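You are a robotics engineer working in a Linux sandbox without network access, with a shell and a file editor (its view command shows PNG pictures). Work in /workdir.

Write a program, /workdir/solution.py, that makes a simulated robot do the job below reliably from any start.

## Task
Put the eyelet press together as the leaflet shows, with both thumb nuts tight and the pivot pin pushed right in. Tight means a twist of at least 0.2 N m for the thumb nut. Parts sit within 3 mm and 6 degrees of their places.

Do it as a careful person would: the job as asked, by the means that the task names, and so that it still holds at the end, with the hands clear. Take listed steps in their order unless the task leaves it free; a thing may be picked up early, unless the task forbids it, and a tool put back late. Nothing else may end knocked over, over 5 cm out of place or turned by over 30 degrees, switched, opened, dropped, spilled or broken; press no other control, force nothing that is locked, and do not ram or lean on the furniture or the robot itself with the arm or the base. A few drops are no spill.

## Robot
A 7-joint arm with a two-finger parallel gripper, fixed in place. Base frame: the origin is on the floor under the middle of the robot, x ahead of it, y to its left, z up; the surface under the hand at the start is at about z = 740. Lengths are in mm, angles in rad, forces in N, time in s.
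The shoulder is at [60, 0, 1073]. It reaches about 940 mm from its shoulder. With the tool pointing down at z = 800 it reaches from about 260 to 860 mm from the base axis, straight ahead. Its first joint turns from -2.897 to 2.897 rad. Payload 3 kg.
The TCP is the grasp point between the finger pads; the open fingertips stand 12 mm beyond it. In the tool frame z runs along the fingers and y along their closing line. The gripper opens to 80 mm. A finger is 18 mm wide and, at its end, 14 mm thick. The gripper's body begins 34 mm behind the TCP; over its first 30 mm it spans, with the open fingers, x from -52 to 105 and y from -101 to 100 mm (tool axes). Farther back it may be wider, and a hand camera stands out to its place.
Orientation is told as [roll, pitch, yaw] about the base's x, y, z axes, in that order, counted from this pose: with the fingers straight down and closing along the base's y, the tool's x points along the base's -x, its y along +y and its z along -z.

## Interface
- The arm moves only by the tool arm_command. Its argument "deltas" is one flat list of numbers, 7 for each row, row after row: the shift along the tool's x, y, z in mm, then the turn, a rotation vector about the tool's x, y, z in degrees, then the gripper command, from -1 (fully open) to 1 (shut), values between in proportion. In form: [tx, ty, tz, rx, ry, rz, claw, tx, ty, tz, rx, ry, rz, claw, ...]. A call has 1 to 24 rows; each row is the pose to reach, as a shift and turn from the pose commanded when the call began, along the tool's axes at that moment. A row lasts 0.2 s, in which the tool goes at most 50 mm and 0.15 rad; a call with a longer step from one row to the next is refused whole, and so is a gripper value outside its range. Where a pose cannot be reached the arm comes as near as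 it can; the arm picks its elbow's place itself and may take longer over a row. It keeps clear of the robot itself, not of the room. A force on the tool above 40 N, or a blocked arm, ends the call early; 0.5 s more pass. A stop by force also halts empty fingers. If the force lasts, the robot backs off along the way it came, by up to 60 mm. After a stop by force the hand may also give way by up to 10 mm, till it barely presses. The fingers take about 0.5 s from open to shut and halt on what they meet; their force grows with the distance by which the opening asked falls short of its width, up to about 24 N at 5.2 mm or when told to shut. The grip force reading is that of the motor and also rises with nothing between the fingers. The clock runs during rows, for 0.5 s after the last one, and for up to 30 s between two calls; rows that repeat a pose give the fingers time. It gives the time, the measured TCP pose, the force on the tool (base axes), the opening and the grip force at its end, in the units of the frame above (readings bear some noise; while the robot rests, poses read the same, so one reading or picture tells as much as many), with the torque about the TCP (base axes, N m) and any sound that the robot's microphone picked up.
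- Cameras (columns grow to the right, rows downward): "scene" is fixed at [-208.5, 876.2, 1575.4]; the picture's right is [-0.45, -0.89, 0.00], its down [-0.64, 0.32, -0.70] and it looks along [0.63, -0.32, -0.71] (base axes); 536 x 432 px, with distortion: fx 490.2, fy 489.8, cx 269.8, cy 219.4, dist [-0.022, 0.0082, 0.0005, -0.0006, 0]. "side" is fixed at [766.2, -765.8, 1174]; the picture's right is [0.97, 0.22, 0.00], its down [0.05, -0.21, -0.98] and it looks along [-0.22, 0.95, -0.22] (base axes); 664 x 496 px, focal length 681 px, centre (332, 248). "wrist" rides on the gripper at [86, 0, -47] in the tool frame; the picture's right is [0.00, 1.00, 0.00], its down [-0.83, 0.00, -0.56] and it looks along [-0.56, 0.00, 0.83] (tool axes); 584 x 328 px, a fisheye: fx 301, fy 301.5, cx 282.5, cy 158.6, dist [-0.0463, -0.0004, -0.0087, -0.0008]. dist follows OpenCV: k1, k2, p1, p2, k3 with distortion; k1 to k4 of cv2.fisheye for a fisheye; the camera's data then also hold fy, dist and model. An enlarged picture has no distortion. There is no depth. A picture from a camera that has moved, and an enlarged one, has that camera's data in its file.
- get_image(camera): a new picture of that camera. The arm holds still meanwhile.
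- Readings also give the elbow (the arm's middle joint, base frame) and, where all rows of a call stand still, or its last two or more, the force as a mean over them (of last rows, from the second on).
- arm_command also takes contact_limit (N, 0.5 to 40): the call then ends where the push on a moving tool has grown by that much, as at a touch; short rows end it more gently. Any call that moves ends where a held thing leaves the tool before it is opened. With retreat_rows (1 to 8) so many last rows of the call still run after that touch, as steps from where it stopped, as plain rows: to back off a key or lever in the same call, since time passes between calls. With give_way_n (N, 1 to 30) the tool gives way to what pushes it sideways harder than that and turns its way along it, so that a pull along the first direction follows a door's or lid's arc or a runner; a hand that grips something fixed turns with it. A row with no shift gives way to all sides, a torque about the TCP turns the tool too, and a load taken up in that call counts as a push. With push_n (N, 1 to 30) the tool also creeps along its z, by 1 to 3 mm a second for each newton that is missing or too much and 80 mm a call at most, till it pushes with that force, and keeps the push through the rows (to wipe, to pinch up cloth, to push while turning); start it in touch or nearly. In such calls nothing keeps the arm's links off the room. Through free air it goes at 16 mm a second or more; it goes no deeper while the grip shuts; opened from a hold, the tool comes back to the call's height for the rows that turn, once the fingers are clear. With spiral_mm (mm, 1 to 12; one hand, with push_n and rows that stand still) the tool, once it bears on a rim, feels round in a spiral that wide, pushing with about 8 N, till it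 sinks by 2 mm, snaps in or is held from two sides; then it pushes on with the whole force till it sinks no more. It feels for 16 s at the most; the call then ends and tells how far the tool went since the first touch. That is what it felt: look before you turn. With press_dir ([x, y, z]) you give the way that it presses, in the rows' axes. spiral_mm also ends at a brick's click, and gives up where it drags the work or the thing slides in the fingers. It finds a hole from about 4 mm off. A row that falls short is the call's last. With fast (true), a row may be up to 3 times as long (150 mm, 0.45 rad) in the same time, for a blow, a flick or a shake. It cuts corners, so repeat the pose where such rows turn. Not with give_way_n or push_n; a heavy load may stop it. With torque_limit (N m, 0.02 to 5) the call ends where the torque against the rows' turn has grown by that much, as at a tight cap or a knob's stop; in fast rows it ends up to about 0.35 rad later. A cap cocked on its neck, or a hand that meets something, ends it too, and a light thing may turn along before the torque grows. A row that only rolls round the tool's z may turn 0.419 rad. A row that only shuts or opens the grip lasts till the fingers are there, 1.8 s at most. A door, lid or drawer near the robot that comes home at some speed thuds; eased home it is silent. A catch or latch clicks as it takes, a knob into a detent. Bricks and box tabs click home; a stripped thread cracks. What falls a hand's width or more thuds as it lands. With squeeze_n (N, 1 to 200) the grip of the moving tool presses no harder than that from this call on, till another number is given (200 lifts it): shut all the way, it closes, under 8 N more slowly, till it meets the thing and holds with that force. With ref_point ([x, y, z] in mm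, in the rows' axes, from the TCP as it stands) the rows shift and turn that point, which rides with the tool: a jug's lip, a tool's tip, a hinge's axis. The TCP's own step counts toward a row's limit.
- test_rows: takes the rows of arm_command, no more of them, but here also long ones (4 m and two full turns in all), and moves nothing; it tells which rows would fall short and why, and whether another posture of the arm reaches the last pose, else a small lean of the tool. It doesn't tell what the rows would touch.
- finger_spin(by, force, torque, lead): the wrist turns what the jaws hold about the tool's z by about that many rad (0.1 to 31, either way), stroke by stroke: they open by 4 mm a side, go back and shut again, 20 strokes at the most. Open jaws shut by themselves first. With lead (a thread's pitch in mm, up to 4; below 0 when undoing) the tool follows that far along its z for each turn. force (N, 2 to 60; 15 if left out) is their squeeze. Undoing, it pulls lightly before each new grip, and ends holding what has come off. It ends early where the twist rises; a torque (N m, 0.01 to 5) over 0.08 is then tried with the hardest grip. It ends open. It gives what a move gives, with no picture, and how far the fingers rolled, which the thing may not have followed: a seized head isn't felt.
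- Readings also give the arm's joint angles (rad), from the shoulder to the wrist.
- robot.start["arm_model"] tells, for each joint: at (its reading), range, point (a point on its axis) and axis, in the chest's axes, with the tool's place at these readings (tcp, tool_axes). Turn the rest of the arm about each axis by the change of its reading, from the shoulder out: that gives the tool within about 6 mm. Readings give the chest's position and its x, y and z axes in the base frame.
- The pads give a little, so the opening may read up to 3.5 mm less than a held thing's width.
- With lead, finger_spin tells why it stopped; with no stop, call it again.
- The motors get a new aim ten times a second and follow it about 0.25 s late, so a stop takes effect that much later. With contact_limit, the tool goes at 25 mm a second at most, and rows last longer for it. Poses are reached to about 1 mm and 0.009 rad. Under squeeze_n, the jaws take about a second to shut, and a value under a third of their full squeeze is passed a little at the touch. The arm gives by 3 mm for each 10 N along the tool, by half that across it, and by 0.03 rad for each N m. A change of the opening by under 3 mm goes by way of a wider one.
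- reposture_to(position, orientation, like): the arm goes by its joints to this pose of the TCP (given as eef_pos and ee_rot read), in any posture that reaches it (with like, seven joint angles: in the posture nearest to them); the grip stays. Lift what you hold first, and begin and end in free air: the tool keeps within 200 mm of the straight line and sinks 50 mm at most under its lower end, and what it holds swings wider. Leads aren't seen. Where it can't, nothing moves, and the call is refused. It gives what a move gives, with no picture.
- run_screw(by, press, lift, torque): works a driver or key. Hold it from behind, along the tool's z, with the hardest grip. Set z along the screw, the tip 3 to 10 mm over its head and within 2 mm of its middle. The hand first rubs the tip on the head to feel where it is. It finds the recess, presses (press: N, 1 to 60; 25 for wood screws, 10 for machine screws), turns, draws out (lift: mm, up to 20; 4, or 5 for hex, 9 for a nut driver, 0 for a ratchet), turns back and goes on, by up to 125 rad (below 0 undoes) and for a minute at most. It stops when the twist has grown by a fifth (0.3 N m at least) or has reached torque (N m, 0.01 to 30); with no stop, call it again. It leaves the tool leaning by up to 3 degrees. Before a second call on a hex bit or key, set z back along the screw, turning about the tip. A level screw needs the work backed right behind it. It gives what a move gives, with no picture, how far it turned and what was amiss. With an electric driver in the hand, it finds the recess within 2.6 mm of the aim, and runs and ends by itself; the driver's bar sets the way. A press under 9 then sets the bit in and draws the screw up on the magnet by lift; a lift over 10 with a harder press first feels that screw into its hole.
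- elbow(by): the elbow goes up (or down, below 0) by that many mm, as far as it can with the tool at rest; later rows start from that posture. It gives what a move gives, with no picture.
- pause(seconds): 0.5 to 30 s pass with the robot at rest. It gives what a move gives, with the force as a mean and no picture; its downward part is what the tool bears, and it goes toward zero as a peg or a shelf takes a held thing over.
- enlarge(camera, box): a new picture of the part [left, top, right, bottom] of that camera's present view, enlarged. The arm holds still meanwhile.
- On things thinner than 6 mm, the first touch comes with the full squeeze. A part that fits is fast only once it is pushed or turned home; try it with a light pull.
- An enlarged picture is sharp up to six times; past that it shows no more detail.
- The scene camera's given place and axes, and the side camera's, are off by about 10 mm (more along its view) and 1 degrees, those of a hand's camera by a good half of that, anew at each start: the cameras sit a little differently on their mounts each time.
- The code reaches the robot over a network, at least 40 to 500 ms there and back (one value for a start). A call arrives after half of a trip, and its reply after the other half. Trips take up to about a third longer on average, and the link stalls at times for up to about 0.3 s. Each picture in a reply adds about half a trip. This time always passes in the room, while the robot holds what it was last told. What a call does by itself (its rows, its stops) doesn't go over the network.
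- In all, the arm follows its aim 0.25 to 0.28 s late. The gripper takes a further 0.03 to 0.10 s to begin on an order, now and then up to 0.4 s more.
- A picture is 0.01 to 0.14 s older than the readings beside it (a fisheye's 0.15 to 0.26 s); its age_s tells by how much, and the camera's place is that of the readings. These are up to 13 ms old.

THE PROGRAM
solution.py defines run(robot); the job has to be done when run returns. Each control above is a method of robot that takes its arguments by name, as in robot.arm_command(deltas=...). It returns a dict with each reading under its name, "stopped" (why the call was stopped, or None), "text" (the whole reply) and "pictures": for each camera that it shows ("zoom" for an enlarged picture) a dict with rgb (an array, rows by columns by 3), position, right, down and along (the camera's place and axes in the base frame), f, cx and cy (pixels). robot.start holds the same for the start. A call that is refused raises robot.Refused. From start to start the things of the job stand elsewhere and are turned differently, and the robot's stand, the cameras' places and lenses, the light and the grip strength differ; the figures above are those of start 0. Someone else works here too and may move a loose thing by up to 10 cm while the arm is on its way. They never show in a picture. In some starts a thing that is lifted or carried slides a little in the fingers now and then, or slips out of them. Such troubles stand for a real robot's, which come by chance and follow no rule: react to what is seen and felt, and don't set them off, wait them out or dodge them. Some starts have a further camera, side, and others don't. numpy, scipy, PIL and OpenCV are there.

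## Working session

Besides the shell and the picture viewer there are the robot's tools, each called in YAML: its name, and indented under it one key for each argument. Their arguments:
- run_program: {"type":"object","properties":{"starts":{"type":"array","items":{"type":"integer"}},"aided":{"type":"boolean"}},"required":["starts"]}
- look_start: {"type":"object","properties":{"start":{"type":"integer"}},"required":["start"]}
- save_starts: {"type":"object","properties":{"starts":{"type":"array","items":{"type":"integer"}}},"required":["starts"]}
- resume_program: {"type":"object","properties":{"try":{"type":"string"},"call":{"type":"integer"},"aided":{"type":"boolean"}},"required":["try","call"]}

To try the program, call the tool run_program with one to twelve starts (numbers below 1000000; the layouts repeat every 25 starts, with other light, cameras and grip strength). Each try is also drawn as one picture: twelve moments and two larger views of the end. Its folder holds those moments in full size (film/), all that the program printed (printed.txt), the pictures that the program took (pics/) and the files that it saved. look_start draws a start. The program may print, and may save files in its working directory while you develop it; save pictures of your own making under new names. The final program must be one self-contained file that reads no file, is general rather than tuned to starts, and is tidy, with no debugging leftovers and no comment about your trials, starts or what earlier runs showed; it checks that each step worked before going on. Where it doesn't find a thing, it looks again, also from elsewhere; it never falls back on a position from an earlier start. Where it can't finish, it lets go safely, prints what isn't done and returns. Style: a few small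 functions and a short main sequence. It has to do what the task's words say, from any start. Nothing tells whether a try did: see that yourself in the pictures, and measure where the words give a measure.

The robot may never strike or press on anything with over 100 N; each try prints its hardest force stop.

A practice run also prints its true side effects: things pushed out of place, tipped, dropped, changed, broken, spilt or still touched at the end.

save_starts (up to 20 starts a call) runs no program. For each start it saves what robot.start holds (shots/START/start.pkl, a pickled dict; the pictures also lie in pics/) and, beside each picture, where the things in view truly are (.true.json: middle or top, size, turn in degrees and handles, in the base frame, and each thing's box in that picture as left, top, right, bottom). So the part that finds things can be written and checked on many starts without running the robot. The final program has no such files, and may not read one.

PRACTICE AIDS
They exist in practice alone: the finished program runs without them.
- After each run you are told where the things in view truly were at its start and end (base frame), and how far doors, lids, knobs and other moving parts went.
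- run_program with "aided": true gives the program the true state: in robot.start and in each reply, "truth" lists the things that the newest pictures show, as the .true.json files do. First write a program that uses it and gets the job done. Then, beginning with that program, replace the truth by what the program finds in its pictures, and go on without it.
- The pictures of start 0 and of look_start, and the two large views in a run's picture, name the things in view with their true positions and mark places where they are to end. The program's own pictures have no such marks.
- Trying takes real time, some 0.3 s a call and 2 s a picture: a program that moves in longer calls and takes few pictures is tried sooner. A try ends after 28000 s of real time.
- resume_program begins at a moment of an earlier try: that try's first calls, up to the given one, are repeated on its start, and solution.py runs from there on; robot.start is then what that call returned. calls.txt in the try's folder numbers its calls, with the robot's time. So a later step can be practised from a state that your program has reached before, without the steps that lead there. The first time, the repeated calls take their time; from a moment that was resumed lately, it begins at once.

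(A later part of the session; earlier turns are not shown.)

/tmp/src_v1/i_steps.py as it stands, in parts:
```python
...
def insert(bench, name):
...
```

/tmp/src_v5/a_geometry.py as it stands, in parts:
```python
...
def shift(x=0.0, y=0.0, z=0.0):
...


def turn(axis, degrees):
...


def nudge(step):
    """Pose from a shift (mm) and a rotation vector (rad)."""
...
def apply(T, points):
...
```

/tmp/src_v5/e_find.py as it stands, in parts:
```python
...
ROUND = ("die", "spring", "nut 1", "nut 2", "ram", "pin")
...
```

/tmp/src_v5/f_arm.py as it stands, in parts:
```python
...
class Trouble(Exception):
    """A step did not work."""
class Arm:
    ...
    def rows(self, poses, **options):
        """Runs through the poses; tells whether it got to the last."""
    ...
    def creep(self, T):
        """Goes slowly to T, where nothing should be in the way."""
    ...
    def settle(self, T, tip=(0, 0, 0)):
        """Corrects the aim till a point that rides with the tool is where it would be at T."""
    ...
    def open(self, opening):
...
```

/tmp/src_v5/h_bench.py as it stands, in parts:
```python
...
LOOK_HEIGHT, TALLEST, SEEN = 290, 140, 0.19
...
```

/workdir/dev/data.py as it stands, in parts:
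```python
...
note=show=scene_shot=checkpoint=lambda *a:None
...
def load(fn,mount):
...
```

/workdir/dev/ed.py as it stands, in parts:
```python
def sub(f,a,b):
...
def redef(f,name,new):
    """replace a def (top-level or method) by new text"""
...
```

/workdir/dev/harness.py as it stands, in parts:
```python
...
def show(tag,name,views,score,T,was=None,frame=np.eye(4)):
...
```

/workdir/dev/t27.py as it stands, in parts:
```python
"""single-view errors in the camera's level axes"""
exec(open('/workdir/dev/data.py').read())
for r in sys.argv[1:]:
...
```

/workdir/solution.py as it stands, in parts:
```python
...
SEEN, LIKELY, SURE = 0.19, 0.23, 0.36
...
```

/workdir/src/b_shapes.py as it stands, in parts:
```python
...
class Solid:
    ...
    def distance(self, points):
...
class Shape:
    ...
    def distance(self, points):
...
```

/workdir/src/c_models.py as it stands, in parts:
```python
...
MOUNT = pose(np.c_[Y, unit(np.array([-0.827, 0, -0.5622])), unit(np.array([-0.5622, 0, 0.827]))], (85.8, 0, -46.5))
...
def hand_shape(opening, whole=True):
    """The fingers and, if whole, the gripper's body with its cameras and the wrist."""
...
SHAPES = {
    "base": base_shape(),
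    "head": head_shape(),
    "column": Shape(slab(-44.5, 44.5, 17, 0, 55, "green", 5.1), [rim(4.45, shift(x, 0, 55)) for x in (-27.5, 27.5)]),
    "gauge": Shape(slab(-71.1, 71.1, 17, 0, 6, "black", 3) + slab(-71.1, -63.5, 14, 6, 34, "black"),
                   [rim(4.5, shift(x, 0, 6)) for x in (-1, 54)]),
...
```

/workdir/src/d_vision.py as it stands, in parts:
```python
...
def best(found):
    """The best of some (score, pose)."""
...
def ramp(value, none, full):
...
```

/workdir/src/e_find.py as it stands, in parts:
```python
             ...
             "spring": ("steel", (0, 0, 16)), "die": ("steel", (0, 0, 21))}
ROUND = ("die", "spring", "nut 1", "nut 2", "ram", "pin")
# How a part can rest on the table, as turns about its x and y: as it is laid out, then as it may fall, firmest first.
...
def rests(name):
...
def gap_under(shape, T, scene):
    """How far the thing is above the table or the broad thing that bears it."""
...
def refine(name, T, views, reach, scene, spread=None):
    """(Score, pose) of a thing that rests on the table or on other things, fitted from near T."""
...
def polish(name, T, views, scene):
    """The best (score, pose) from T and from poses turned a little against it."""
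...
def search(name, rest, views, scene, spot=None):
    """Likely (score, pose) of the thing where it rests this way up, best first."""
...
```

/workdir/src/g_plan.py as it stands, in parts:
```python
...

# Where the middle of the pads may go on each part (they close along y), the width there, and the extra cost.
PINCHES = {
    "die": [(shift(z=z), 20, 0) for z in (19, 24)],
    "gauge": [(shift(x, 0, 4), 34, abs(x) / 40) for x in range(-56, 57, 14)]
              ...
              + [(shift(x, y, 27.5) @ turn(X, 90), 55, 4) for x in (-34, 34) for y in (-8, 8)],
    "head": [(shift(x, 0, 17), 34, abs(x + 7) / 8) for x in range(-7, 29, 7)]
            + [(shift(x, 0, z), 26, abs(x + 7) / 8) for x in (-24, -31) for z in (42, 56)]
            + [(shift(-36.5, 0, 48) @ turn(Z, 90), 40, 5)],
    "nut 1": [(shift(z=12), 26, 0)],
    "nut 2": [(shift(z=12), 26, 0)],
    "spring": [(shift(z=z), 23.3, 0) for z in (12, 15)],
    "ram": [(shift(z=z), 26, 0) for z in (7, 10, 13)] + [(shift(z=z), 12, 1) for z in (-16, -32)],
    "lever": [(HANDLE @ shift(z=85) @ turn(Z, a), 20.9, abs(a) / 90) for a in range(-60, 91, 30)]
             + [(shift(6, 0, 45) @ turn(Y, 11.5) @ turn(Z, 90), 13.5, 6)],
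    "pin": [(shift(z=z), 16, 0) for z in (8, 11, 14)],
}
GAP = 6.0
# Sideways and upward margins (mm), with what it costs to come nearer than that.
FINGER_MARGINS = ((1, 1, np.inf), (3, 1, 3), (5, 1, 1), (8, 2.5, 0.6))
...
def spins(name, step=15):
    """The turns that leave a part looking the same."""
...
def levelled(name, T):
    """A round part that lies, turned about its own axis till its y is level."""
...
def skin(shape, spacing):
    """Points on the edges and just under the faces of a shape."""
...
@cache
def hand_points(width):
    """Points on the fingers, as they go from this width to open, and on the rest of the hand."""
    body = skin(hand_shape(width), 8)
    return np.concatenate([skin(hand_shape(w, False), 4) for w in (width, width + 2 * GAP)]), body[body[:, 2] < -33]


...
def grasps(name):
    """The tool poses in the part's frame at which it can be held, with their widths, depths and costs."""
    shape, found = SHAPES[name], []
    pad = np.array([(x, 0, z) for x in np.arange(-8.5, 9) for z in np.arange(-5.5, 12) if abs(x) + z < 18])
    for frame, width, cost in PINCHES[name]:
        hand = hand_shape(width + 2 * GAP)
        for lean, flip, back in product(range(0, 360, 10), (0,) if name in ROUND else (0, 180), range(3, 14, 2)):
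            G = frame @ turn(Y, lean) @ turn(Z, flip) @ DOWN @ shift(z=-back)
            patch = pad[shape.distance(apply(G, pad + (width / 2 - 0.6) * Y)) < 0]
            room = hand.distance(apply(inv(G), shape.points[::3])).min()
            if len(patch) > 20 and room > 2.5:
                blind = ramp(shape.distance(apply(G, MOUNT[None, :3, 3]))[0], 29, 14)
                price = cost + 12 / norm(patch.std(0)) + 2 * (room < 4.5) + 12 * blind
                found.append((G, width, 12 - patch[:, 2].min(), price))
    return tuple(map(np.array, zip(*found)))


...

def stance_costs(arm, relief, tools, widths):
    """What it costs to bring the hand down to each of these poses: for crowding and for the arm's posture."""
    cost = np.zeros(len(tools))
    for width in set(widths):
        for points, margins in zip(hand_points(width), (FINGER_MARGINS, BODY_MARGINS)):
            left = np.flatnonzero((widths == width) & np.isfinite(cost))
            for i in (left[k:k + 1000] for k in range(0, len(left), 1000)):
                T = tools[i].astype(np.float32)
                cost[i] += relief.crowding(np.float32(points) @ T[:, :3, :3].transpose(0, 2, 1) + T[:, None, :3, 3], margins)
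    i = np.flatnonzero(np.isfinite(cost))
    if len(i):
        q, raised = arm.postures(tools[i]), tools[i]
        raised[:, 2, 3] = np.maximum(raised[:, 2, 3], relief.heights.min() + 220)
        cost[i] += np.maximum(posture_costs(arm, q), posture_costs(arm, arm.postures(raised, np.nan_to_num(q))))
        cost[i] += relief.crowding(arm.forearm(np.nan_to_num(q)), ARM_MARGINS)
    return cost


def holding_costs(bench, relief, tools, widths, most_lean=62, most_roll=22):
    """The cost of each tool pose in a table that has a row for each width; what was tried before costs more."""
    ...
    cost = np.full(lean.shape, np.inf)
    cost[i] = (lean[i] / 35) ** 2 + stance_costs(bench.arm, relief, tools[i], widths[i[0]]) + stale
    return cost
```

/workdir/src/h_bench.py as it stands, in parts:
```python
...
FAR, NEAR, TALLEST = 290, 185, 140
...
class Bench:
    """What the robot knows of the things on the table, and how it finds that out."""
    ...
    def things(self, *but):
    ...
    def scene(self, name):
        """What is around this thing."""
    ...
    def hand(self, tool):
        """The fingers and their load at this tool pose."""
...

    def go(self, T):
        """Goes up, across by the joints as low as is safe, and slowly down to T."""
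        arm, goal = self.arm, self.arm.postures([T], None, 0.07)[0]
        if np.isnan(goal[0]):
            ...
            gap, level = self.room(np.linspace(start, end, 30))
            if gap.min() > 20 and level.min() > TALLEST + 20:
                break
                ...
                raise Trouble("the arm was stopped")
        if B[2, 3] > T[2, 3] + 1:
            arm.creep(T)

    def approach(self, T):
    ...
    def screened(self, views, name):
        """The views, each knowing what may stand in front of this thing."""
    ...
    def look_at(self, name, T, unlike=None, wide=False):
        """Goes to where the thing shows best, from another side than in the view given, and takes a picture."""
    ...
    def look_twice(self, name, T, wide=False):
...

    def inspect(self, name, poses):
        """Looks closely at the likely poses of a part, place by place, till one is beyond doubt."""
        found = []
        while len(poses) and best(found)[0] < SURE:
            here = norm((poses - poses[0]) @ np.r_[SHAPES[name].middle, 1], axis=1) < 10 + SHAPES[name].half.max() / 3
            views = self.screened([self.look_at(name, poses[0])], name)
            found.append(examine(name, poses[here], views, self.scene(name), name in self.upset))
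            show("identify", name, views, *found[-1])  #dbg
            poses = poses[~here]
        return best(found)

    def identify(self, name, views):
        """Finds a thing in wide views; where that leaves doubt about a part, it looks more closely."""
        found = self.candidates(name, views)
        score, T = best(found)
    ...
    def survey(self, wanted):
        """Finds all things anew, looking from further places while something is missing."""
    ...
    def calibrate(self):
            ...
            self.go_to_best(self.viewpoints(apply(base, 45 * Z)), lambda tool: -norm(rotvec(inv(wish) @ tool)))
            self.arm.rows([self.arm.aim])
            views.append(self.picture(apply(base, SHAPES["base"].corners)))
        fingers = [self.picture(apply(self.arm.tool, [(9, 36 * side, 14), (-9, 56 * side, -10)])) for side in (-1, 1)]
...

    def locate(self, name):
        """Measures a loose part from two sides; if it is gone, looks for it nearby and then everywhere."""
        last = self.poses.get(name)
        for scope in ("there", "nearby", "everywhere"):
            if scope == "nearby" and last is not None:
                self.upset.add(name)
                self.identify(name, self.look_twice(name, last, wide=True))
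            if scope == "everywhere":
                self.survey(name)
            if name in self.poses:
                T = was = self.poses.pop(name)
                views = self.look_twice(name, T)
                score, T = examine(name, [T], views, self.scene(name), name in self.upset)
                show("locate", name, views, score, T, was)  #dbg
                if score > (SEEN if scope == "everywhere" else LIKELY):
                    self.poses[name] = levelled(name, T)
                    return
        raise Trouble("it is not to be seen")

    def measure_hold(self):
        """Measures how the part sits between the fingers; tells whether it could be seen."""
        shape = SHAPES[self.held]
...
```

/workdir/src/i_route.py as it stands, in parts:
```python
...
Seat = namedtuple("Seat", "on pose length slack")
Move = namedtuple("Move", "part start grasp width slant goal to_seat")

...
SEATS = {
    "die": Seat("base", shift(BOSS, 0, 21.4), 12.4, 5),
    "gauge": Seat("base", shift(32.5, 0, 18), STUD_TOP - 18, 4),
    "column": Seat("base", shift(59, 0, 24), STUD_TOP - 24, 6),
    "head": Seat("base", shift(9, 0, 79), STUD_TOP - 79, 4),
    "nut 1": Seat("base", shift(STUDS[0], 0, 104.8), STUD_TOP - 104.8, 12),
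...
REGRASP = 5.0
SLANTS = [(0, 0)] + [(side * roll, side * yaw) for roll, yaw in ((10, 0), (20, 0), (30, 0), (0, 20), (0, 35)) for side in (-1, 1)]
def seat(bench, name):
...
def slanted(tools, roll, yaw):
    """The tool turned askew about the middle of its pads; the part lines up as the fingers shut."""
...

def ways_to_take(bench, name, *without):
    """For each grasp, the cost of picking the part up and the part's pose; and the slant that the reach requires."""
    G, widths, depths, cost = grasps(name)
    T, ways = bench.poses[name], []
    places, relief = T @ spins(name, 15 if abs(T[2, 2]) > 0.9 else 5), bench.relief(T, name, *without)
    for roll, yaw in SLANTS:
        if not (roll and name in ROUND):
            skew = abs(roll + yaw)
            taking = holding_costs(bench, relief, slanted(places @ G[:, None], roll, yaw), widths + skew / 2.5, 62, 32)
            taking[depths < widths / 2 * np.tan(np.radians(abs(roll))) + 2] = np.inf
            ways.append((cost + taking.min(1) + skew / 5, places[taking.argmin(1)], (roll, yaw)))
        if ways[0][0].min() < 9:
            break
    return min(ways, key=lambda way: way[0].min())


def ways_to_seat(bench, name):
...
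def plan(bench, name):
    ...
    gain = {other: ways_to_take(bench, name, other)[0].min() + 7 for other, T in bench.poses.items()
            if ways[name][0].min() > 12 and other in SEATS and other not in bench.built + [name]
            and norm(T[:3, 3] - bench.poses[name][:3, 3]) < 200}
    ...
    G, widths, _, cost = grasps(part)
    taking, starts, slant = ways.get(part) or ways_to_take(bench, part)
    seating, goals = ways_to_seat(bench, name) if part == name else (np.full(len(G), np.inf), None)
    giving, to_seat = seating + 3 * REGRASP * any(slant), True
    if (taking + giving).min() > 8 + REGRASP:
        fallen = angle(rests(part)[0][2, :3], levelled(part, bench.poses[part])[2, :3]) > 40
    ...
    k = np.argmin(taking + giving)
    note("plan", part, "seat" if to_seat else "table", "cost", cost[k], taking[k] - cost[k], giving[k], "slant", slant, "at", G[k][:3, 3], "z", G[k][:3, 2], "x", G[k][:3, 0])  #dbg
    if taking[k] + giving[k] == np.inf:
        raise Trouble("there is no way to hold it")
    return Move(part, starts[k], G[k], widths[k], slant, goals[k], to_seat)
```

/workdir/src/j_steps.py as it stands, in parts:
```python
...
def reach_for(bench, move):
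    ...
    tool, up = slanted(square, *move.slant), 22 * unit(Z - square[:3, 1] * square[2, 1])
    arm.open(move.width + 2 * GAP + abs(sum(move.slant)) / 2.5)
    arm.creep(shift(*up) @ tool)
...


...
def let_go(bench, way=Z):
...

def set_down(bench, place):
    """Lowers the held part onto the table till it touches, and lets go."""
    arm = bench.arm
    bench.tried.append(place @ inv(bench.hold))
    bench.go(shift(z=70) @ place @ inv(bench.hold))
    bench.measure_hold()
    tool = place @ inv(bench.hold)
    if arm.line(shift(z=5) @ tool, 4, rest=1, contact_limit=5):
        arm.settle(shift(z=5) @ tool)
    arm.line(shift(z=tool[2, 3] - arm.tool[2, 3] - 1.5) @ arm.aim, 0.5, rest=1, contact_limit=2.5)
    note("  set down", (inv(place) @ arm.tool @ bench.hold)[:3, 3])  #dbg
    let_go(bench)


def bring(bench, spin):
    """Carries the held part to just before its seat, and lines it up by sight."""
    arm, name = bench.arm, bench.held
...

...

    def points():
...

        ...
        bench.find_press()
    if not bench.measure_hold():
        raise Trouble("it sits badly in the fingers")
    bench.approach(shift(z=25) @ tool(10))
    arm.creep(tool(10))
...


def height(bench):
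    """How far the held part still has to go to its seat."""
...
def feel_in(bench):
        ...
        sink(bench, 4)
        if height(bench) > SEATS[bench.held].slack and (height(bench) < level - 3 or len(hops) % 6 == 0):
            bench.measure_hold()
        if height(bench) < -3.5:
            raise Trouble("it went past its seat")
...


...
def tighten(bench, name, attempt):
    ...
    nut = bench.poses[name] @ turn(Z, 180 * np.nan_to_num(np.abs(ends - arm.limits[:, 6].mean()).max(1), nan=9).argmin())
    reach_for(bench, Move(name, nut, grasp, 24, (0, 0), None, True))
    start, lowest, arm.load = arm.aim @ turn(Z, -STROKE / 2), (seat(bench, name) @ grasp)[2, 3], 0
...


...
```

```bash
cd /workdir && cat > /tmp/e6.py <<'E'
import sys; sys.path.insert(0,'/workdir/dev')
from ed import *
redef('e_','examine','''
def prop_up(name, found, views, scene, tries):
    """The best (score, pose) of these and of poses all round it, for a part that may lean on something."""
    shape, (score, T) = SHAPES[name], best(found)
    steps = np.random.default_rng(tries).normal(size=(tries, 6)) * np.repeat([1 + shape.half.max() / 15, 0.14], 3)
    for step in steps if score > SEEN / 2 else ():
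        U = T @ shift(*shape.middle) @ nudge(step) @ shift(*-shape.middle)
        other, U = refine(name, U, views, 5, scene, PROPPED)
        score, T = best([(score, T), (0.9 * other, U)])
    return score, T


def examine(name, starts, views, scene, upset):
    """The best (score, pose) in close views. In case of doubt it tries all the ways in which the part may lie."""
    found = [polish(name, T, views, scene) for T in starts]
    if best(found)[0] > (0.5 if upset else SURE):
        return best(found)
    spot = apply(starts[0], SHAPES[name].middle)
    groups = [found] + [search(name, rest, views, scene, spot) for rest in rests(name)[:None if upset else 1]]
    return prop_up(name, [prop_up(name, group, views, scene, 15) for group in groups], views, scene, 30)
''')
redef('h_','inspect','''
    def inspect(self, name, poses):
        """Looks closely at the likely poses of a part, place by place, till one is beyond doubt."""
        found, twin = [], LOOKALIKES.get(name)
        while len(poses) and best(found)[0] < SURE:
            here = norm((poses - poses[0]) @ np.r_[SHAPES[name].middle, 1], axis=1) < 10 + SHAPES[name].half.max() / 3
            views = self.screened([self.look_at(name, poses[0])], name)
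            score, T = examine(name, poses[here], views, self.scene(name), name in self.upset)
            show("identify", name, views, score, T)  #dbg
            if twin in (None, *self.poses) or score > examine(twin, [T], views, self.scene(name), twin in self.upset)[0]:
                found.append((score, T))
            poses = poses[~here]
        return best(found)
''')
sub('e_','ROUND = (','LOOKALIKES = {"die": "spring", "spring": "die", "ram": "pin", "pin": "ram"}\nROUND = (')
redef('h_','locate','''
    def locate(self, name):
        """Measures a loose part from two sides; if it seems gone, looks for it nearby and then everywhere."""
        last, found = self.poses.get(name), []
        for scope in ("there", "nearby", "everywhere"):
            if scope == "nearby" and last is not None:
                self.upset.add(name)
                self.identify(name, self.look_twice(name, last, wide=True))
            if scope == "everywhere":
                self.survey(name)
            if name in self.poses:
                T = self.poses.pop(name)
                views = self.look_twice(name, T)
                found.append(examine(name, [T], views, self.scene(name), name in self.upset))
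                show("locate", name, views, *found[-1], T)  #dbg
            if best(found)[0] > (LIKELY + SURE) / 2:
                break
        if best(found)[0] < SEEN:
            raise Trouble("it is not to be seen")
        self.poses[name] = levelled(name, best(found)[1])
''')
sub('h_','''    def go(self, T):
        """Goes up, across by the joints as low as is safe, and slowly down to T."""''','''    def go(self, T, clear=20):
        """Goes up, across by the joints so many mm clear of all things, and slowly down to T."""''')
sub('h_','if gap.min() > 20 and level.min() > TALLEST + 20:','if gap.min() > clear and level.min() > TALLEST + clear:')
sub('h_','''        if B[2, 3] > T[2, 3] + 1:
            arm.creep(T)
''','''        arm.creep(T)
''')
sub('h_','            self.arm.rows([self.arm.aim])\n','')
redef('j_','set_down','''
def set_down(bench, place):
    """Lowers the held part onto the table till it touches, and lets go."""
    arm, name = bench.arm, bench.held
    clear = 30 if bench.measure_hold() else 120
    bench.tried.append(place @ inv(bench.hold))
    bench.go(shift(z=clear + 20) @ place @ inv(bench.hold), clear)
    bench.measure_hold()
    tool = place @ inv(bench.hold)
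    if arm.line(shift(z=5) @ tool, 4, rest=1, contact_limit=5):
        arm.settle(shift(z=5) @ tool)
    arm.line(shift(z=tool[2, 3] - arm.tool[2, 3] - 1.5) @ arm.aim, 0.5, rest=1, contact_limit=2.5)
    note("  set down", (inv(place) @ arm.tool @ bench.hold)[:3, 3])  #dbg
    let_go(bench)
    bench.upset.add(name)
''')
sub('j_','''    bench.measure_hold()
    arm.creep(tool(2))''','''    check_hold(bench)
    arm.creep(tool(2))''')
sub('j_','''    if not bench.measure_hold():
        raise Trouble("it sits badly in the fingers")
''','''    check_hold(bench)
''')
sub('j_','''def bring(bench''','''def check_hold(bench):
    if not bench.measure_hold():
        raise Trouble("it sits badly in the fingers")


def bring(bench''')
sub('j_','''        if height(bench) > SEATS[bench.held].slack and (height(bench) < level - 3 or len(hops) % 6 == 0):
            bench.measure_hold()
''','''        if not -3.5 < height(bench) < SEATS[bench.held].slack and (height(bench) < level - 3 or len(hops) % 6 == 0):
            bench.measure_hold()
''')
# grasps
sub('g_','''    "die": [(shift(z=z), 20, 0) for z in (19, 24)],''','''    "die": [(shift(z=z), 20, 0) for z in (19, 24)] + by_the_ends(0, 29),''')
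sub('g_','''    "nut 1": [(shift(z=12), 26, 0)],
    "nut 2": [(shift(z=12), 26, 0)],
    "spring": [(shift(z=z), 23.3, 0) for z in (12, 15)],
    "ram": [(shift(z=z), 26, 0) for z in (7, 10, 13)] + [(shift(z=z), 12, 1) for z in (-16, -32)],''','''    "nut 1": [(shift(z=12), 26, 0)] + by_the_ends(0, 16.3),
    "nut 2": [(shift(z=12), 26, 0)] + by_the_ends(0, 16.3),
    "spring": [(shift(z=z), 23.3, 0) for z in (12, 15)] + by_the_ends(0, 21.3),
    "ram": [(shift(z=z), 26, 0) for z in (7, 10, 13)] + [(shift(z=z), 12, abs(z + 16) / 12 + 1) for z in (-16, -32, -48)]
           + by_the_ends(-64.9, 10.9),''')
sub('g_','''    "pin": [(shift(z=z), 16, 0) for z in (8, 11, 14)],''','''    "pin": [(shift(z=z), 16, 0) for z in (8, 11, 14)] + [(shift(z=-15), 6, 8)] + by_the_ends(-30, 16.1),''')
sub('g_','''# Where the middle of the pads''','''def by_the_ends(low, high):
    """Pinches along the axis of a round part, for when it has rolled against something."""
    return [(shift(x, 0, (low + high) / 2) @ turn(X, 90), high - low, 8 + abs(x) / 2) for x in (0, -4, 4)]


# Where the middle of the pads''')
sub('g_','''34, abs(x + 7) / 8) for x in range(-7, 29, 7)]''','''34, abs(x + 7) / 5) for x in range(-7, 29, 7)]''')
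sub('g_','''26, abs(x + 7) / 8) for x''','''26, abs(x + 7) / 7) for x''')
sub('g_','''GAP = 6.0
''','''GAP, NARROW_GAP = 6.0, 2.0
''')
redef('g_','hand_points','''
def hand_points(width, opening):
    """Points on the fingers, as they go from this width to this opening, and on the rest of the hand."""
    body = skin(hand_shape(width), 8)
    return np.concatenate([skin(hand_shape(min(w, 80), False), 4) for w in (width, opening)]), body[body[:, 2] < -33]
''')
sub('g_','''            if len(patch) > 20 and room > 2.5:
                blind = ramp(shape.distance(apply(G, MOUNT[None, :3, 3]))[0], 29, 14)
                price = cost + 12 / norm(patch.std(0)) + 2 * (room < 4.5) + 12 * blind
                found.append((G, width, 12 - patch[:, 2].min(), price))''','''            if len(patch) > (10 if cost >= 8 else 20) and room > 2.5:
                depth, blind = 12 - patch[:, 2].min(), ramp(shape.distance(apply(G, MOUNT[None, :3, 3]))[0], 29, 14)
                price = cost + 12 / norm(patch.std(0)) + 1.5 * ramp(depth, 16, 6) + 2 * (room < 4.5) + 12 * blind
                found.append((G, width, depth, price))''')
sub('g_','def stance_costs(arm, relief, tools, widths):','def stance_costs(arm, relief, tools, widths, gap):')
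sub('g_','zip(hand_points(width), (','zip(hand_points(width, width + 2 * gap), (')
sub('g_','most_lean=62, most_roll=22):','most_lean=62, most_roll=22, gap=GAP):')
sub('g_','tools[i], widths[i[0]]) + stale','tools[i], widths[i[0]], gap) + stale')
sub('i_','"part start grasp width slant goal to_seat"','"part start grasp width slant gap goal to_seat"')
redef('i_','ways_to_take','''
def ways_to_take(bench, name, *without):
    """For each grasp, the cost of picking the part up and its pose; and the slant and finger gap that suit the place."""
    G, widths, depths, cost = grasps(name)
    T, ways = bench.poses[name], []
    places, relief = T @ spins(name, 15 if abs(T[2, 2]) > 0.9 else 5), bench.relief(T, name, *without)
    for (roll, yaw), gap in [(slant, GAP) for slant in SLANTS] + [((0, 0), NARROW_GAP)]:
        if not (roll and name in ROUND):
            skew, tools = abs(roll + yaw), slanted(places @ G[:, None], roll, yaw)
            taking = holding_costs(bench, relief, tools, widths + skew / 2.5, 62, 32, gap)
            taking[(depths < widths / 2 * np.tan(np.radians(abs(roll))) + 2) | (widths + skew / 2.5 > 76)] = np.inf
            ways.append((cost + taking.min(1) + skew / 5 + (GAP - gap) / 2, places[taking.argmin(1)], (roll, yaw), gap + skew / 5))
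        if ways[0][0].min() < 10:
            break
    return min(ways, key=lambda way: way[0].min())
''')
sub('i_','taking, starts, slant = ','taking, starts, slant, gap = ')
sub('i_','widths[k], slant, goals[k]','widths[k], slant, gap, goals[k]')
sub('i_','ways[name][0].min() > 12','ways[name][0].min() > 13')
sub('i_','> 8 + REGRASP','> 9 + REGRASP')
sub('i_','"slant", slant, "at"','"slant", slant, gap, widths[k], "at"')
sub('j_','arm.open(move.width + 2 * GAP + abs(sum(move.slant)) / 2.5)','arm.open(move.width + 2 * move.gap)')
sub('j_','grasp, 24, (0, 0), None, True)','grasp, 26, (0, 0), 5, None, True)')
E
python /tmp/e6.py
cat > dev/t28.py <<'E'
"""round parts rolled against something: can they be taken?"""
exec(open('/workdir/dev/data.py').read())
import types
FO=pickle.load(open('/workdir/dev/found.pkl','rb'))
for s in eval(sys.argv[1]):
    rng=np.random.default_rng(s)
    st=pickle.load(open(f'/workdir/shots/{s}/start.pkl','rb'));b=Bench(types.SimpleNamespace(start=st));b.poses={n:levelled(n,T) for n,T in FO[s].items()};b.table=b.poses['base'][2,3]
    for n in SEATS:
        line='';t0=time.time()
        for rep in range(5*(n in ROUND and n!='nut 2')):
            fix=b.scene(n).fixtures
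            while 1:
                T=b.poses['narrow tray']@shift(rng.uniform(-330,150),rng.uniform(-170,170))@turn(Z,rng.uniform(0,360))@rests(n)[0 if n in('ram','pin') else 1]
                T=shift(z=-gap_under(SHAPES[n],T,b.scene(n)))@T
                p=apply(T,SHAPES[n].points[::2]);p=p[p[:,2]>p[:,2].min()+2]
                if p[:,2].min()<b.table+8 and 0<distance(fix,p).min()<1 and distance(b.things(n),p).min()>0: break
            b.poses[n]=levelled(n,T);c,_,sl,gap=ways_to_take(b,n);k=c.argmin()
            line+=f" {'in' if p[:,2].min()>b.table+4 else 'out'}:{c[k]:.0f}/w{grasps(n)[1][k]:.0f}/g{gap:.0f}"
        if line: print(s,n,len(grasps(n)[0]),line,round(time.time()-t0),'s',flush=True)
        b.poses[n]=seat(b,n);b.built.append(n)
E
export OMP_NUM_THREADS=1; (timeout 560 python dev/t28.py "[3,5]" > /tmp/a.txt 2>&1 & timeout 560 python dev/t28.py "[10,13]" > /tmp/b.txt 2>&1; wait); cat /tmp/a.txt /tmp/b.txt
```

```text
3 die 912  in:inf/w20/g6 out:6/w20/g6 in:16/w20/g13 in:7/w20/g6 in:5/w20/g6 13 s
3 nut 1 864  out:6/w26/g6 in:11/w26/g10 out:6/w26/g6 in:11/w26/g10 in:8/w26/g6 24 s
3 spring 1080  in:5/w23/g6 out:5/w23/g6 in:9/w23/g10 in:4/w23/g6 out:19/w21/g6 23 s
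3 ram 1503  out:5/w12/g6 in:6/w26/g6 out:6/w26/g6 out:4/w12/g6 in:8/w26/g6 12 s
3 pin 1347  out:5/w16/g6 in:8/w16/g6 in:7/w16/g6 in:4/w16/g6 in:6/w16/g6 10 s
5 die 912  in:6/w20/g6 in:6/w20/g6 in:5/w20/g6 out:6/w20/g6 out:31/w29/g10 9 s
5 nut 1 864  in:10/w26/g10 out:7/w26/g6 in:11/w16/g6 out:6/w26/g6 in:5/w26/g6 26 s
5 spring 1080  in:5/w23/g6 out:5/w23/g6 out:7/w23/g6 in:inf/w23/g6 in:5/w23/g6 10 s
5 ram 1503  in:4/w26/g6 in:4/w26/g6 out:15/w26/g2 in:5/w12/g6 out:12/w76/g6 22 s
5 pin 1347  out:inf/w16/g6 out:inf/w16/g6 out:16/w6/g6 out:11/w16/g6 in:4/w16/g6 30 s
10 die 912  out:12/w20/g6 in:inf/w20/g6 in:6/w20/g6 out:10/w20/g2 out:12/w20/g2 21 s
10 nut 1 864  in:5/w26/g6 out:17/w26/g13 in:11/w26/g10 out:inf/w26/g6 in:6/w26/g6 29 s
10 spring 1080  out:5/w23/g6 out:5/w23/g6 out:5/w23/g6 in:10/w23/g10 out:7/w23/g6 16 s
10 ram 1503  out:5/w26/g6 out:6/w26/g6 out:4/w12/g6 in:9/w26/g10 out:6/w26/g6 17 s
10 pin 1347  out:12/w16/g10 in:10/w16/g10 out:6/w16/g6 out:12/w16/g2 in:4/w16/g6 31 s
13 die 912  in:7/w20/g6 out:24/w29/g10 out:7/w20/g6 in:6/w20/g6 in:9/w20/g10 15 s
13 nut 1 864  out:11/w26/g10 in:5/w26/g6 in:14/w16/g6 out:15/w26/g13 in:7/w26/g6 32 s
13 spring 1080  in:10/w23/g10 out:inf/w23/g6 in:10/w23/g6 out:10/w23/g10 in:inf/w23/g6 33 s
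13 ram 1503  in:21/w12/g13 out:10/w26/g10 out:12/w12/g10 in:11/w12/g6 out:7/w12/g6 35 s
13 pin 1347  in:6/w16/g6 in:4/w16/g6 in:4/w16/g6 out:4/w16/g6 in:6/w16/g6 10 s
```

```bash
cd /workdir && ls && wc -l src/*.py && cat build.py && ls dev && ls -d try* tries* runs* 2>/dev/null | head
```

```text
build.py
dev
m.png
m2.png
m3.png
mont.py
pics
runs
shots
solution.py
src
start0
tl.py
tl2.py
   58 src/a_geometry.py
  146 src/b_shapes.py
   96 src/c_models.py
  169 src/d_vision.py
  163 src/e_find.py
  150 src/f_arm.py
  137 src/g_plan.py
  286 src/h_bench.py
  115 src/i_route.py
  252 src/j_steps.py
 1572 total
"""build.py            -> final solution.py (no #dbg lines)
build.py dev [stop=NAME] [from=RUN:CALL] [extra=FILE] -> with logging harness"""
import sys,glob,pickle,re
parts=[open(f).read().strip('\n') for f in sorted(glob.glob('/workdir/src/*.py'))]
s='\n\n\n'.join(parts)+'\n'
if 'dev' in sys.argv:
    o=dict(a.split('=') for a in sys.argv[2:])
    if 'extra' in o: s+=open(o['extra']).read()
    s+=open('/workdir/dev/harness.py').read()+f"STOP={o.get('stop')!r}\n"
    if 'from' in o:
        r,c=o['from'].split(':');st,_,_,states=pickle.load(open(f'/workdir/runs/{r}/log.pkl','rb'))
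        s+=f"START=pickle.loads({pickle.dumps(st)!r})\nSTATE=pickle.loads({states[int(c)]!r})\n"
    else: s+='START=STATE=None\n'
else: s=''.join(l for l in s.splitlines(True) if not l.rstrip().endswith('#dbg'))
compile(s,'solution.py','exec');open('/workdir/solution.py','w').write(s);print(s.count('\n'),'lines')
ba.py
calall.py
chaos.py
col.py
collect.py
data.py
dims.py
dims1.py
dims2.py
dims3.py
dims4.py
dims5.py
dims6.py
dims7.py
ed.py
found.pkl
found0.pkl
found13.pkl
found17.pkl
harness.py
lib0.py
mount4.npy
mount4b.npy
mounts.pkl
moves.py
nut.py
ortho.py
pba.py
plot.py
r5.sh
sec.sh
show.py
slide.py
slips.py
sum.py
t1.py
t10.py
t11.py
t12.py
t13.py
t14.py
t15.py
t16.py
t17.py
t18.py
t19.py
t2.py
t20.py
t21.py
t22.py
t22b.py
t23.py
t24.py
t25.py
t26.py
t27.py
t28.py
t3.py
t4.py
t5.py
t6.py
t7.py
t8.py
t9.py
tr.py
x1.py
runs
```

```bash
cd /workdir && cat src/a_geometry.py src/b_shapes.py src/c_models.py
```

```text
from collections import namedtuple
from functools import cache, cached_property
from itertools import product

import cv2
import numpy as np
from numpy.linalg import inv, norm
from scipy.spatial.transform import Rotation

# ---------------------------------------------------------------- poses (4 x 4, mm and degrees)

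X, Y, Z = np.eye(3)
DOWN = np.diag([-1.0, 1.0, -1.0, 1.0])


def unit(v):
    return v / np.maximum(norm(v, axis=-1, keepdims=True), 1e-12)


def pose(axes=np.eye(3), at=(0, 0, 0)):
    T = np.eye(4)
    T[:3, :3], T[:3, 3] = axes, at
    return T


def shift(x=0.0, y=0.0, z=0.0):
    return pose(at=(x, y, z))


def turn(axis, degrees):
    return pose(cv2.Rodrigues(np.radians(degrees) * np.asarray(axis, float))[0])


def nudge(step):
    """Pose from a shift (mm) and a rotation vector (rad)."""
    return pose(cv2.Rodrigues(np.array(step[3:], float))[0], step[:3])


def rotvec(T):
    return Rotation.from_matrix(T[:3, :3]).as_rotvec()


def apply(T, points):
    return np.asarray(points, float) @ T[:3, :3].T + T[:3, 3]


def heading(v):
    return np.degrees(np.arctan2(v[1], v[0]))


def angle(a, b):
    return np.degrees(np.arccos(np.clip(unit(a) @ unit(b), -1, 1)))


def between(A, B, share):
    D = inv(A) @ B
    return A @ nudge(share * np.r_[D[:3, 3], rotvec(D)])


# ---------------------------------------------------------------- shapes, made of convex solids

def circle(r, z, x=0.0, n=36):
    a = np.arange(n) * 2 * np.pi / n
    return np.c_[x + r * np.cos(a), r * np.sin(a), np.full(n, z)]


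def oblong(x0, x1, half, z, corner=0.0, n=2):
    """Level outline whose corners are sharp, cut off (n = 2) or round."""
    mids = [(x1 - corner, half - corner), (x0 + corner, half - corner),
            (x0 + corner, corner - half), (x1 - corner, corner - half)]
    return np.array([(x + corner * np.cos(a), y + corner * np.sin(a), z) for k, (x, y) in enumerate(mids)
                     for a in np.pi / 2 * (k + np.linspace(0, 1, n if corner else 1))])


class Solid:
    """The convex body through a row of outlines, with its faces and edges."""

    def __init__(self, outlines, paint, bevel=0.5):
        self.outlines, self.corners, self.paint, self.bevel = np.array(outlines), np.concatenate(outlines), paint, bevel
        a, b = self.outlines, np.roll(outlines, -1, 1)
        ends = np.cross(a, b).sum(1, keepdims=True) + 0 * a
        n = unit(np.r_[ends[:1], np.cross((b - a)[:-1] + (b - a)[1:], a[1:] - a[:-1]), ends[-1:]])
        n *= np.sign(np.sum(n * (np.r_[a[:1], a] - self.corners.mean(0)), 2))[..., None]
        faces = slice(a.shape[1] - 1, 1 - a.shape[1])
        self.normals, self.offsets = np.concatenate(n)[faces], np.sum(n * np.r_[a[:1], a], 2).ravel()[faces]
        self.edges = np.concatenate([*np.dstack([a, b, n[:-1], n[1:]]),
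                                     *np.dstack([a[:-1], a[1:], n[1:-1], np.roll(n[1:-1], 1, 1)])])

    def distance(self, points):
        return (points @ self.normals.T - self.offsets).max(1)

    def top(self, xy, T):
        """The height of the solid, in this pose, over each of the places; 0 beside it."""
        normals = self.normals @ T[:3, :3].T
        up = np.where(np.abs(normals[:, 2]) < 1e-6, 1e-6, normals[:, 2])
        z = (self.offsets + normals @ T[:3, 3] - xy @ normals[:, :2].T) / up
        high = z[..., up > 0].min(-1)
        return np.where(high >= z[..., up < 0].max(-1), high, 0)

    def hides(self, points, eye):
        out = points @ self.normals.T - self.offsets + 0.15
        rate = (eye - points) @ self.normals.T
        cross = -out / np.where(np.abs(rate) < 1e-9, 1e-9, rate)
        return np.where(rate < 0, cross, 0).max(1) < np.where(rate < 0, 1, cross).min(1)


def slab(x0, x1, half, z0, z1, paint, corner=0.0, n=2, bevel=0.5):
    return [Solid([oblong(x0, x1, half, z, corner, n) for z in (z0, z1)], paint, bevel)]


def lathe(profile, paint, at=np.eye(4), bevel=0.3):
    """A solid of revolution about z through a list of (radius, height)."""
    return [Solid([apply(at, circle(r, z)) for r, z in profile], paint, bevel)]


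def plate(outline, y0, y1, paint, bevel=0.4):
    """An outline of (x, z), drawn out along y."""
    x, z = np.transpose(outline)
    return [Solid([np.c_[x, 0 * x + y, z] for y in (y0, y1)], paint, bevel)]


def moved(solids, T):
    return [Solid(apply(T, s.outlines), s.paint, s.bevel) for s in solids]


def rim(r, at):
    """Edges of a circle on a flat face, such as the mouth of a hole."""
    ring = apply(at, circle(r, 0, n=20))
    return np.c_[ring, np.roll(ring, -1, 0), np.tile(at[:3, 2], (len(ring), 2))]


def stroke(a, b, normal):
    """A straight edge on a flat face."""
    return np.r_[a, b, normal, normal][None]


class Shape:
    """Solids and rims, with points spread along their edges."""

    def __init__(self, solids, rims=(), spacing=2.0):
        groups = [s.edges for s in solids] + list(rims)
        edges = np.concatenate(groups)
        self.solids, self.corners = solids, np.unique(edges[:, :6].reshape(-1, 3), axis=0)
        self.middle, self.half = (self.corners.max(0) + self.corners.min(0)) / 2, np.ptp(self.corners, axis=0) / 2
        owner = np.repeat(np.arange(len(groups)), [len(g) for g in groups])
        length = norm(edges[:, 3:6] - edges[:, :3], axis=1)
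        count = np.maximum(1, length / spacing + 0.437).astype(int)
        share = np.concatenate([(np.arange(c) + 0.5) / c for c in count])[:, None]
        edges, owner = np.repeat(edges, count, 0), np.repeat(owner, count)
        self.points = edges[:, :3] * (1 - share) + edges[:, 3:6] * share
        self.along, self.n1, self.n2 = unit(edges[:, 3:6] - edges[:, :3]), edges[:, 6:9], edges[:, 9:]
        self.owner, self.is_rim = owner, owner >= len(solids)
        self.weight = np.where(self.is_rim, 1, np.minimum(1, np.repeat(length / count, count) / spacing))
        self.weight *= (np.bincount(owner, self.weight)[owner] / self.weight.sum()) ** -0.4 / 1.5
        self.bevel = np.array([s.bevel for s in solids] + [0] * len(rims))[owner]
        self.paint = np.array([s.paint for s in solids] + [""] * len(rims))[owner]
        covered = [self.distance(self.points + 0.1 * n - 0.05 * unit(self.n1 + self.n2)) < 0 for n in (self.n1, self.n2)]
        self.seam = (covered[0] | covered[1]) & ~self.is_rim
        self.sharp = (np.sum(self.n1 * self.n2, 1) < 0.6) | self.is_rim

    @cached_property
    def inside(self):
        """For each paint, a few points that lie within solids of that paint."""
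        core = np.array([s.corners.mean(0) for s in self.solids])
        i = np.random.default_rng(0).choice(len(self.points), 40, p=unit(self.weight * ~self.is_rim) ** 2)
        points = 0.75 * self.points[i] + 0.25 * core[self.owner[i]]
        return {paint: points[self.paint[i] == paint] for paint in set(self.paint[i])}

    @cached_property
    def centroid(self):
        points = self.middle + self.half * np.array(list(product(np.linspace(-0.97, 0.97, 30), repeat=3)))
        return points[self.distance(points) < 0].mean(0)

    def distance(self, points):
        return np.min([np.full(len(points), 1e3)] + [s.distance(points) for s in self.solids], 0)

    def hides(self, points, eye):
        near = norm(np.cross(unit(points - eye), self.middle - eye), axis=1) < norm(self.half)
        if near.any():
            near[near] = np.any([s.hides(points[near], eye) for s in self.solids], 0)
        return near

    def edges_seen(self, eye):
        """Indices and places of the edge points that show from the eye."""
        ray = unit(eye - self.points)
        f1, f2 = np.sum(ray * self.n1, 1), np.sum(ray * self.n2, 1)
        outline = f1 * f2 < 0
        i = np.flatnonzero((outline | self.sharp & (np.minimum(f1, f2) > 0.08)) & ~self.seam)
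        i = i[~self.hides(self.points[i], eye)]
        both, bevel = self.n1[i] + self.n2[i], self.bevel[i, None]
        out = unit(np.cross(ray[i], self.along[i]))
        out = np.where(outline[i, None], out * np.sign(np.sum(out * both, 1))[:, None], unit(both))
        core = self.points[i] - bevel * both / (1 + np.sum(self.n1[i] * self.n2[i], 1))[:, None]
        return i, core + bevel * out


def distance(things, points):
    """How far the points are from the nearest of the things, at the least; 200 mm stands for far."""
    flat = points.reshape(-1, 3)
    gaps = np.full(len(flat), 200.0)
    for shape, T in things:
        near = norm(flat - apply(T, shape.middle), axis=1) < norm(shape.half) + gaps
        gaps[near] = np.minimum(gaps[near], shape.distance(apply(inv(T), flat[near])))
    return gaps.reshape(points.shape[:-1])

# ---------------------------------------------------------------- the parts, the trays and the hand

STUDS, BOSS, PIVOT = (31.5, 86.5), -65.5, (-39.2, 60.5)
FLOOR, STUD_TOP, PITCH = 4.0, 123.2, 1.25
MOUNT = pose(np.c_[Y, unit(np.array([-0.827, 0, -0.5622])), unit(np.array([-0.5622, 0, 0.827]))], (85.8, 0, -46.5))


def base_shape():
    studs = [s for x in STUDS for s in lathe([(3.9, 17), (3.9, STUD_TOP - 1), (3, STUD_TOP)], "steel", shift(x))]
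    return Shape(slab(-107.5, 107.5, 42.5, 1, 17, "green", 14, 6, 1.0) + studs
                 + lathe([(17, 17), (15.1, 33.8)], "green", shift(BOSS)), [rim(4.2, shift(BOSS, 0, 33.8))], 2.5)


def head_shape():
    cheek = [(-56.5, 51.2), (-16.5, 51.2), (-16.5, 62.2), (-27.5, 72), (-49.5, 72), (-56.5, 64)]
    solids = (slab(-94.5, 94.5, 17, 0, 25.8, "green", 6.2) + slab(-56.5, -16.5, 13, 25.8, 51.2, "green")
              + plate(cheek, 5.3, 13, "green") + plate(cheek, -13, -5.3, "green")
              + lathe([(8.7, 25.8), (8.2, 30)], "steel", shift(-74.5)))
    bores = [rim(3.15, shift(PIVOT[0], 13 * s, PIVOT[1]) @ turn(X, -90 * s)) for s in (-1, 1)]
    return Shape(solids, bores + [rim(4.4, shift(x, 0, 25.8)) for x in (22.5, 77.5)] + [rim(7, shift(-74.5, 0, 30))])


def lever_shape():
    handle = [(8.9, 42.6), (10.45, 46.5), (10.45, 93.8), (10.1, 96.7), (7.2, 98.8), (0.1, 100.5)]
    solids = (slab(-13.1, 18.7, 5, 0, 29.2, "steel") + lathe(handle, "red", HANDLE, 0)
              + plate([(-13.1, 14.5), (-13.1, 29.1), (-43.3, 20.1), (-43.3, 14.5)], -5, 5, "steel")
              + plate([(-4.9, 29.2), (10.4, 29.2), (18.5, 80), (7.9, 80)], -5, 5, "steel"))
    return Shape(solids, [rim(3.6, shift(-0.2, 5 * s, 13.9) @ turn(X, -90 * s)) for s in (-1, 1)])


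def tray_shape(half, fittings, holes=()):
    walls = [s for side in (0, 180) for s in moved(
        moved(slab(6 - half, half - 6, 1.7, 0, 12, "cream"), shift(0, 118.3))
        + slab(half - 3.4, half, 114, 0, 12, "cream"), turn(Z, side))]
    blocks = [s for x, y, a, b, top in fittings for s in moved(slab(-a, a, b, FLOOR, top, "cream"), shift(x, y))]
    return Shape(slab(2 - half, half - 2, 118, 0, FLOOR, "cream", 5) + walls + blocks,
                 [rim(r, shift(*at)) for r, *at in holes], 4)


@cache
def hand_shape(opening, whole=True):
    """The fingers and, if whole, the gripper's body with its cameras and the wrist."""
    knuckle = oblong(-10.5, 10.5, 6, -26) + 20.5 * Y
    finger = (plate([(-9, -6), (9, -6), (9, 9), (6, 12), (-6, 12), (-9, 9)], 0, 14, "black")
              + [Solid([knuckle, end], "white") for end in (oblong(-9, 9, 3.5, -6) + 10.5 * Y, knuckle - 9 * Z)])
    solids = [s for side in (0, 180) for s in moved(finger, turn(Z, side) @ shift(0, opening / 2))]
    if whole:
        solids += (plate([(-19, -34), (19, -34), (30, -100), (-30, -100)], -102, 102, "white")
                   + slab(-52, -24, 21, -86, -43, "black") + moved(slab(-16, 16, 16, -28, 0, "black"), MOUNT)
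                   + plate([(25, -92), (85, -58), (92, -70), (32, -104)], -8, 8, "black")
                   + slab(-48, 48, 48, -270, -100, "white", 28) + slab(-30, 30, 90, -150, -100, "white"))
    return Shape(solids, spacing=5)


def pad_marks(opening):
    """The crisp edges of both finger pads."""
    return Shape([], [stroke(*(np.add(ends, opening / 2 * Y) * (1, side, 1)), X) for ends in PAD_EDGES for side in (-1, 1)], 0.4)


def leaflet_shape():
    """The stand at the back of the table, with the lines between the pictures on its face."""
    lean = turn(X, 60)
    lines = [((x, 8, 0), (x, 270, 0)) for x in np.linspace(-204, 204, 5)] + [((-204, y, 0), (204, y, 0)) for y in (8, 96)]
    return Shape(moved(plate([(0, 0), (184, 0), (151, 261.5)], -213.5, 213.5, "paper"), turn(Z, 90)),
                 [stroke(*apply(lean, ends), lean[:3, 2]) for ends in lines], 6)


PAD_EDGES = [((9, 9.35, -5), (9, 9.35, 7)), ((9, 14.25, -5), (9, 14.25, 7)), ((-7, 8.3, -6), (7, 8.3, -6)),
             ((7.5, 0, 10.4), (7.5, 13, 10.4)), ((-9, 1, -5.7), (-9, 8, -5.7)), ((9, 1, -5.9), (9, 8, -5.9))]
HANDLE = shift(4.3, 0, 30) @ turn(Y, 10.05)
NUT = Shape(lathe([(13.1, 5.1), (13.1, 16.3)], "brass", bevel=0.45) + lathe([(7.9, 0), (7.9, 5.1)], "brass"),
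            [rim(4.45, shift(z=16.3))], 1)
SHAPES = {
    "base": base_shape(),
    "head": head_shape(),
    "column": Shape(slab(-44.5, 44.5, 17, 0, 55, "green", 5.1), [rim(4.45, shift(x, 0, 55)) for x in (-27.5, 27.5)]),
    "gauge": Shape(slab(-71.1, 71.1, 17, 0, 6, "black", 3) + slab(-71.1, -63.5, 14, 6, 34, "black"),
                   [rim(4.5, shift(x, 0, 6)) for x in (-1, 54)]),
    "lever": lever_shape(),
    "nut 1": NUT,
    "nut 2": NUT,
    "ram": Shape(lathe([(13, 0), (13, 10.9)], "black", bevel=0.4)
                 + lathe([(3.9, -64.9), (6, -56.1), (6, 0)], "steel"), spacing=1.5),
    "pin": Shape(lathe([(7.95, 0), (7.95, 16.1)], "black", bevel=1.5)
                 + lathe([(1.8, -30), (3, -28.4), (3, 0)], "steel"), spacing=1),
    "die": Shape(lathe([(10, 12.4), (10, 25.1)], "steel", bevel=1) + lathe([(2.5, 0), (3.9, 1.5), (3.9, 12.4)], "steel")
                 + lathe([(2.8, 25.1), (2, 29.1)], "steel", bevel=0), [rim(7.5, shift(z=25.1))], 1),
    "spring": Shape(lathe([(11.6, 0), (11.6, 21.3)], "steel", bevel=1), [rim(9.5, shift(z=21.3))], 1),
    "narrow tray": tray_shape(110, [(-65, 75, 10.5, 10.5, 44), (-65, -75, 9, 9, 20), (-65, 0, 7, 7, 12),
                                    (43, 82.5, 20, 1.5, 12), (43, 67.5, 20, 1.5, 12), (36, -13, 9.5, 7, 6.5)],
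                              [(6.5, -65, 75, 44), (4.5, -65, -75, 20)]),
    "wide tray": tray_shape(125, [(-50, -75, 3, 20, 12), (40, -75, 3, 20, 12)]),
    "leaflet": leaflet_shape(),
}
```

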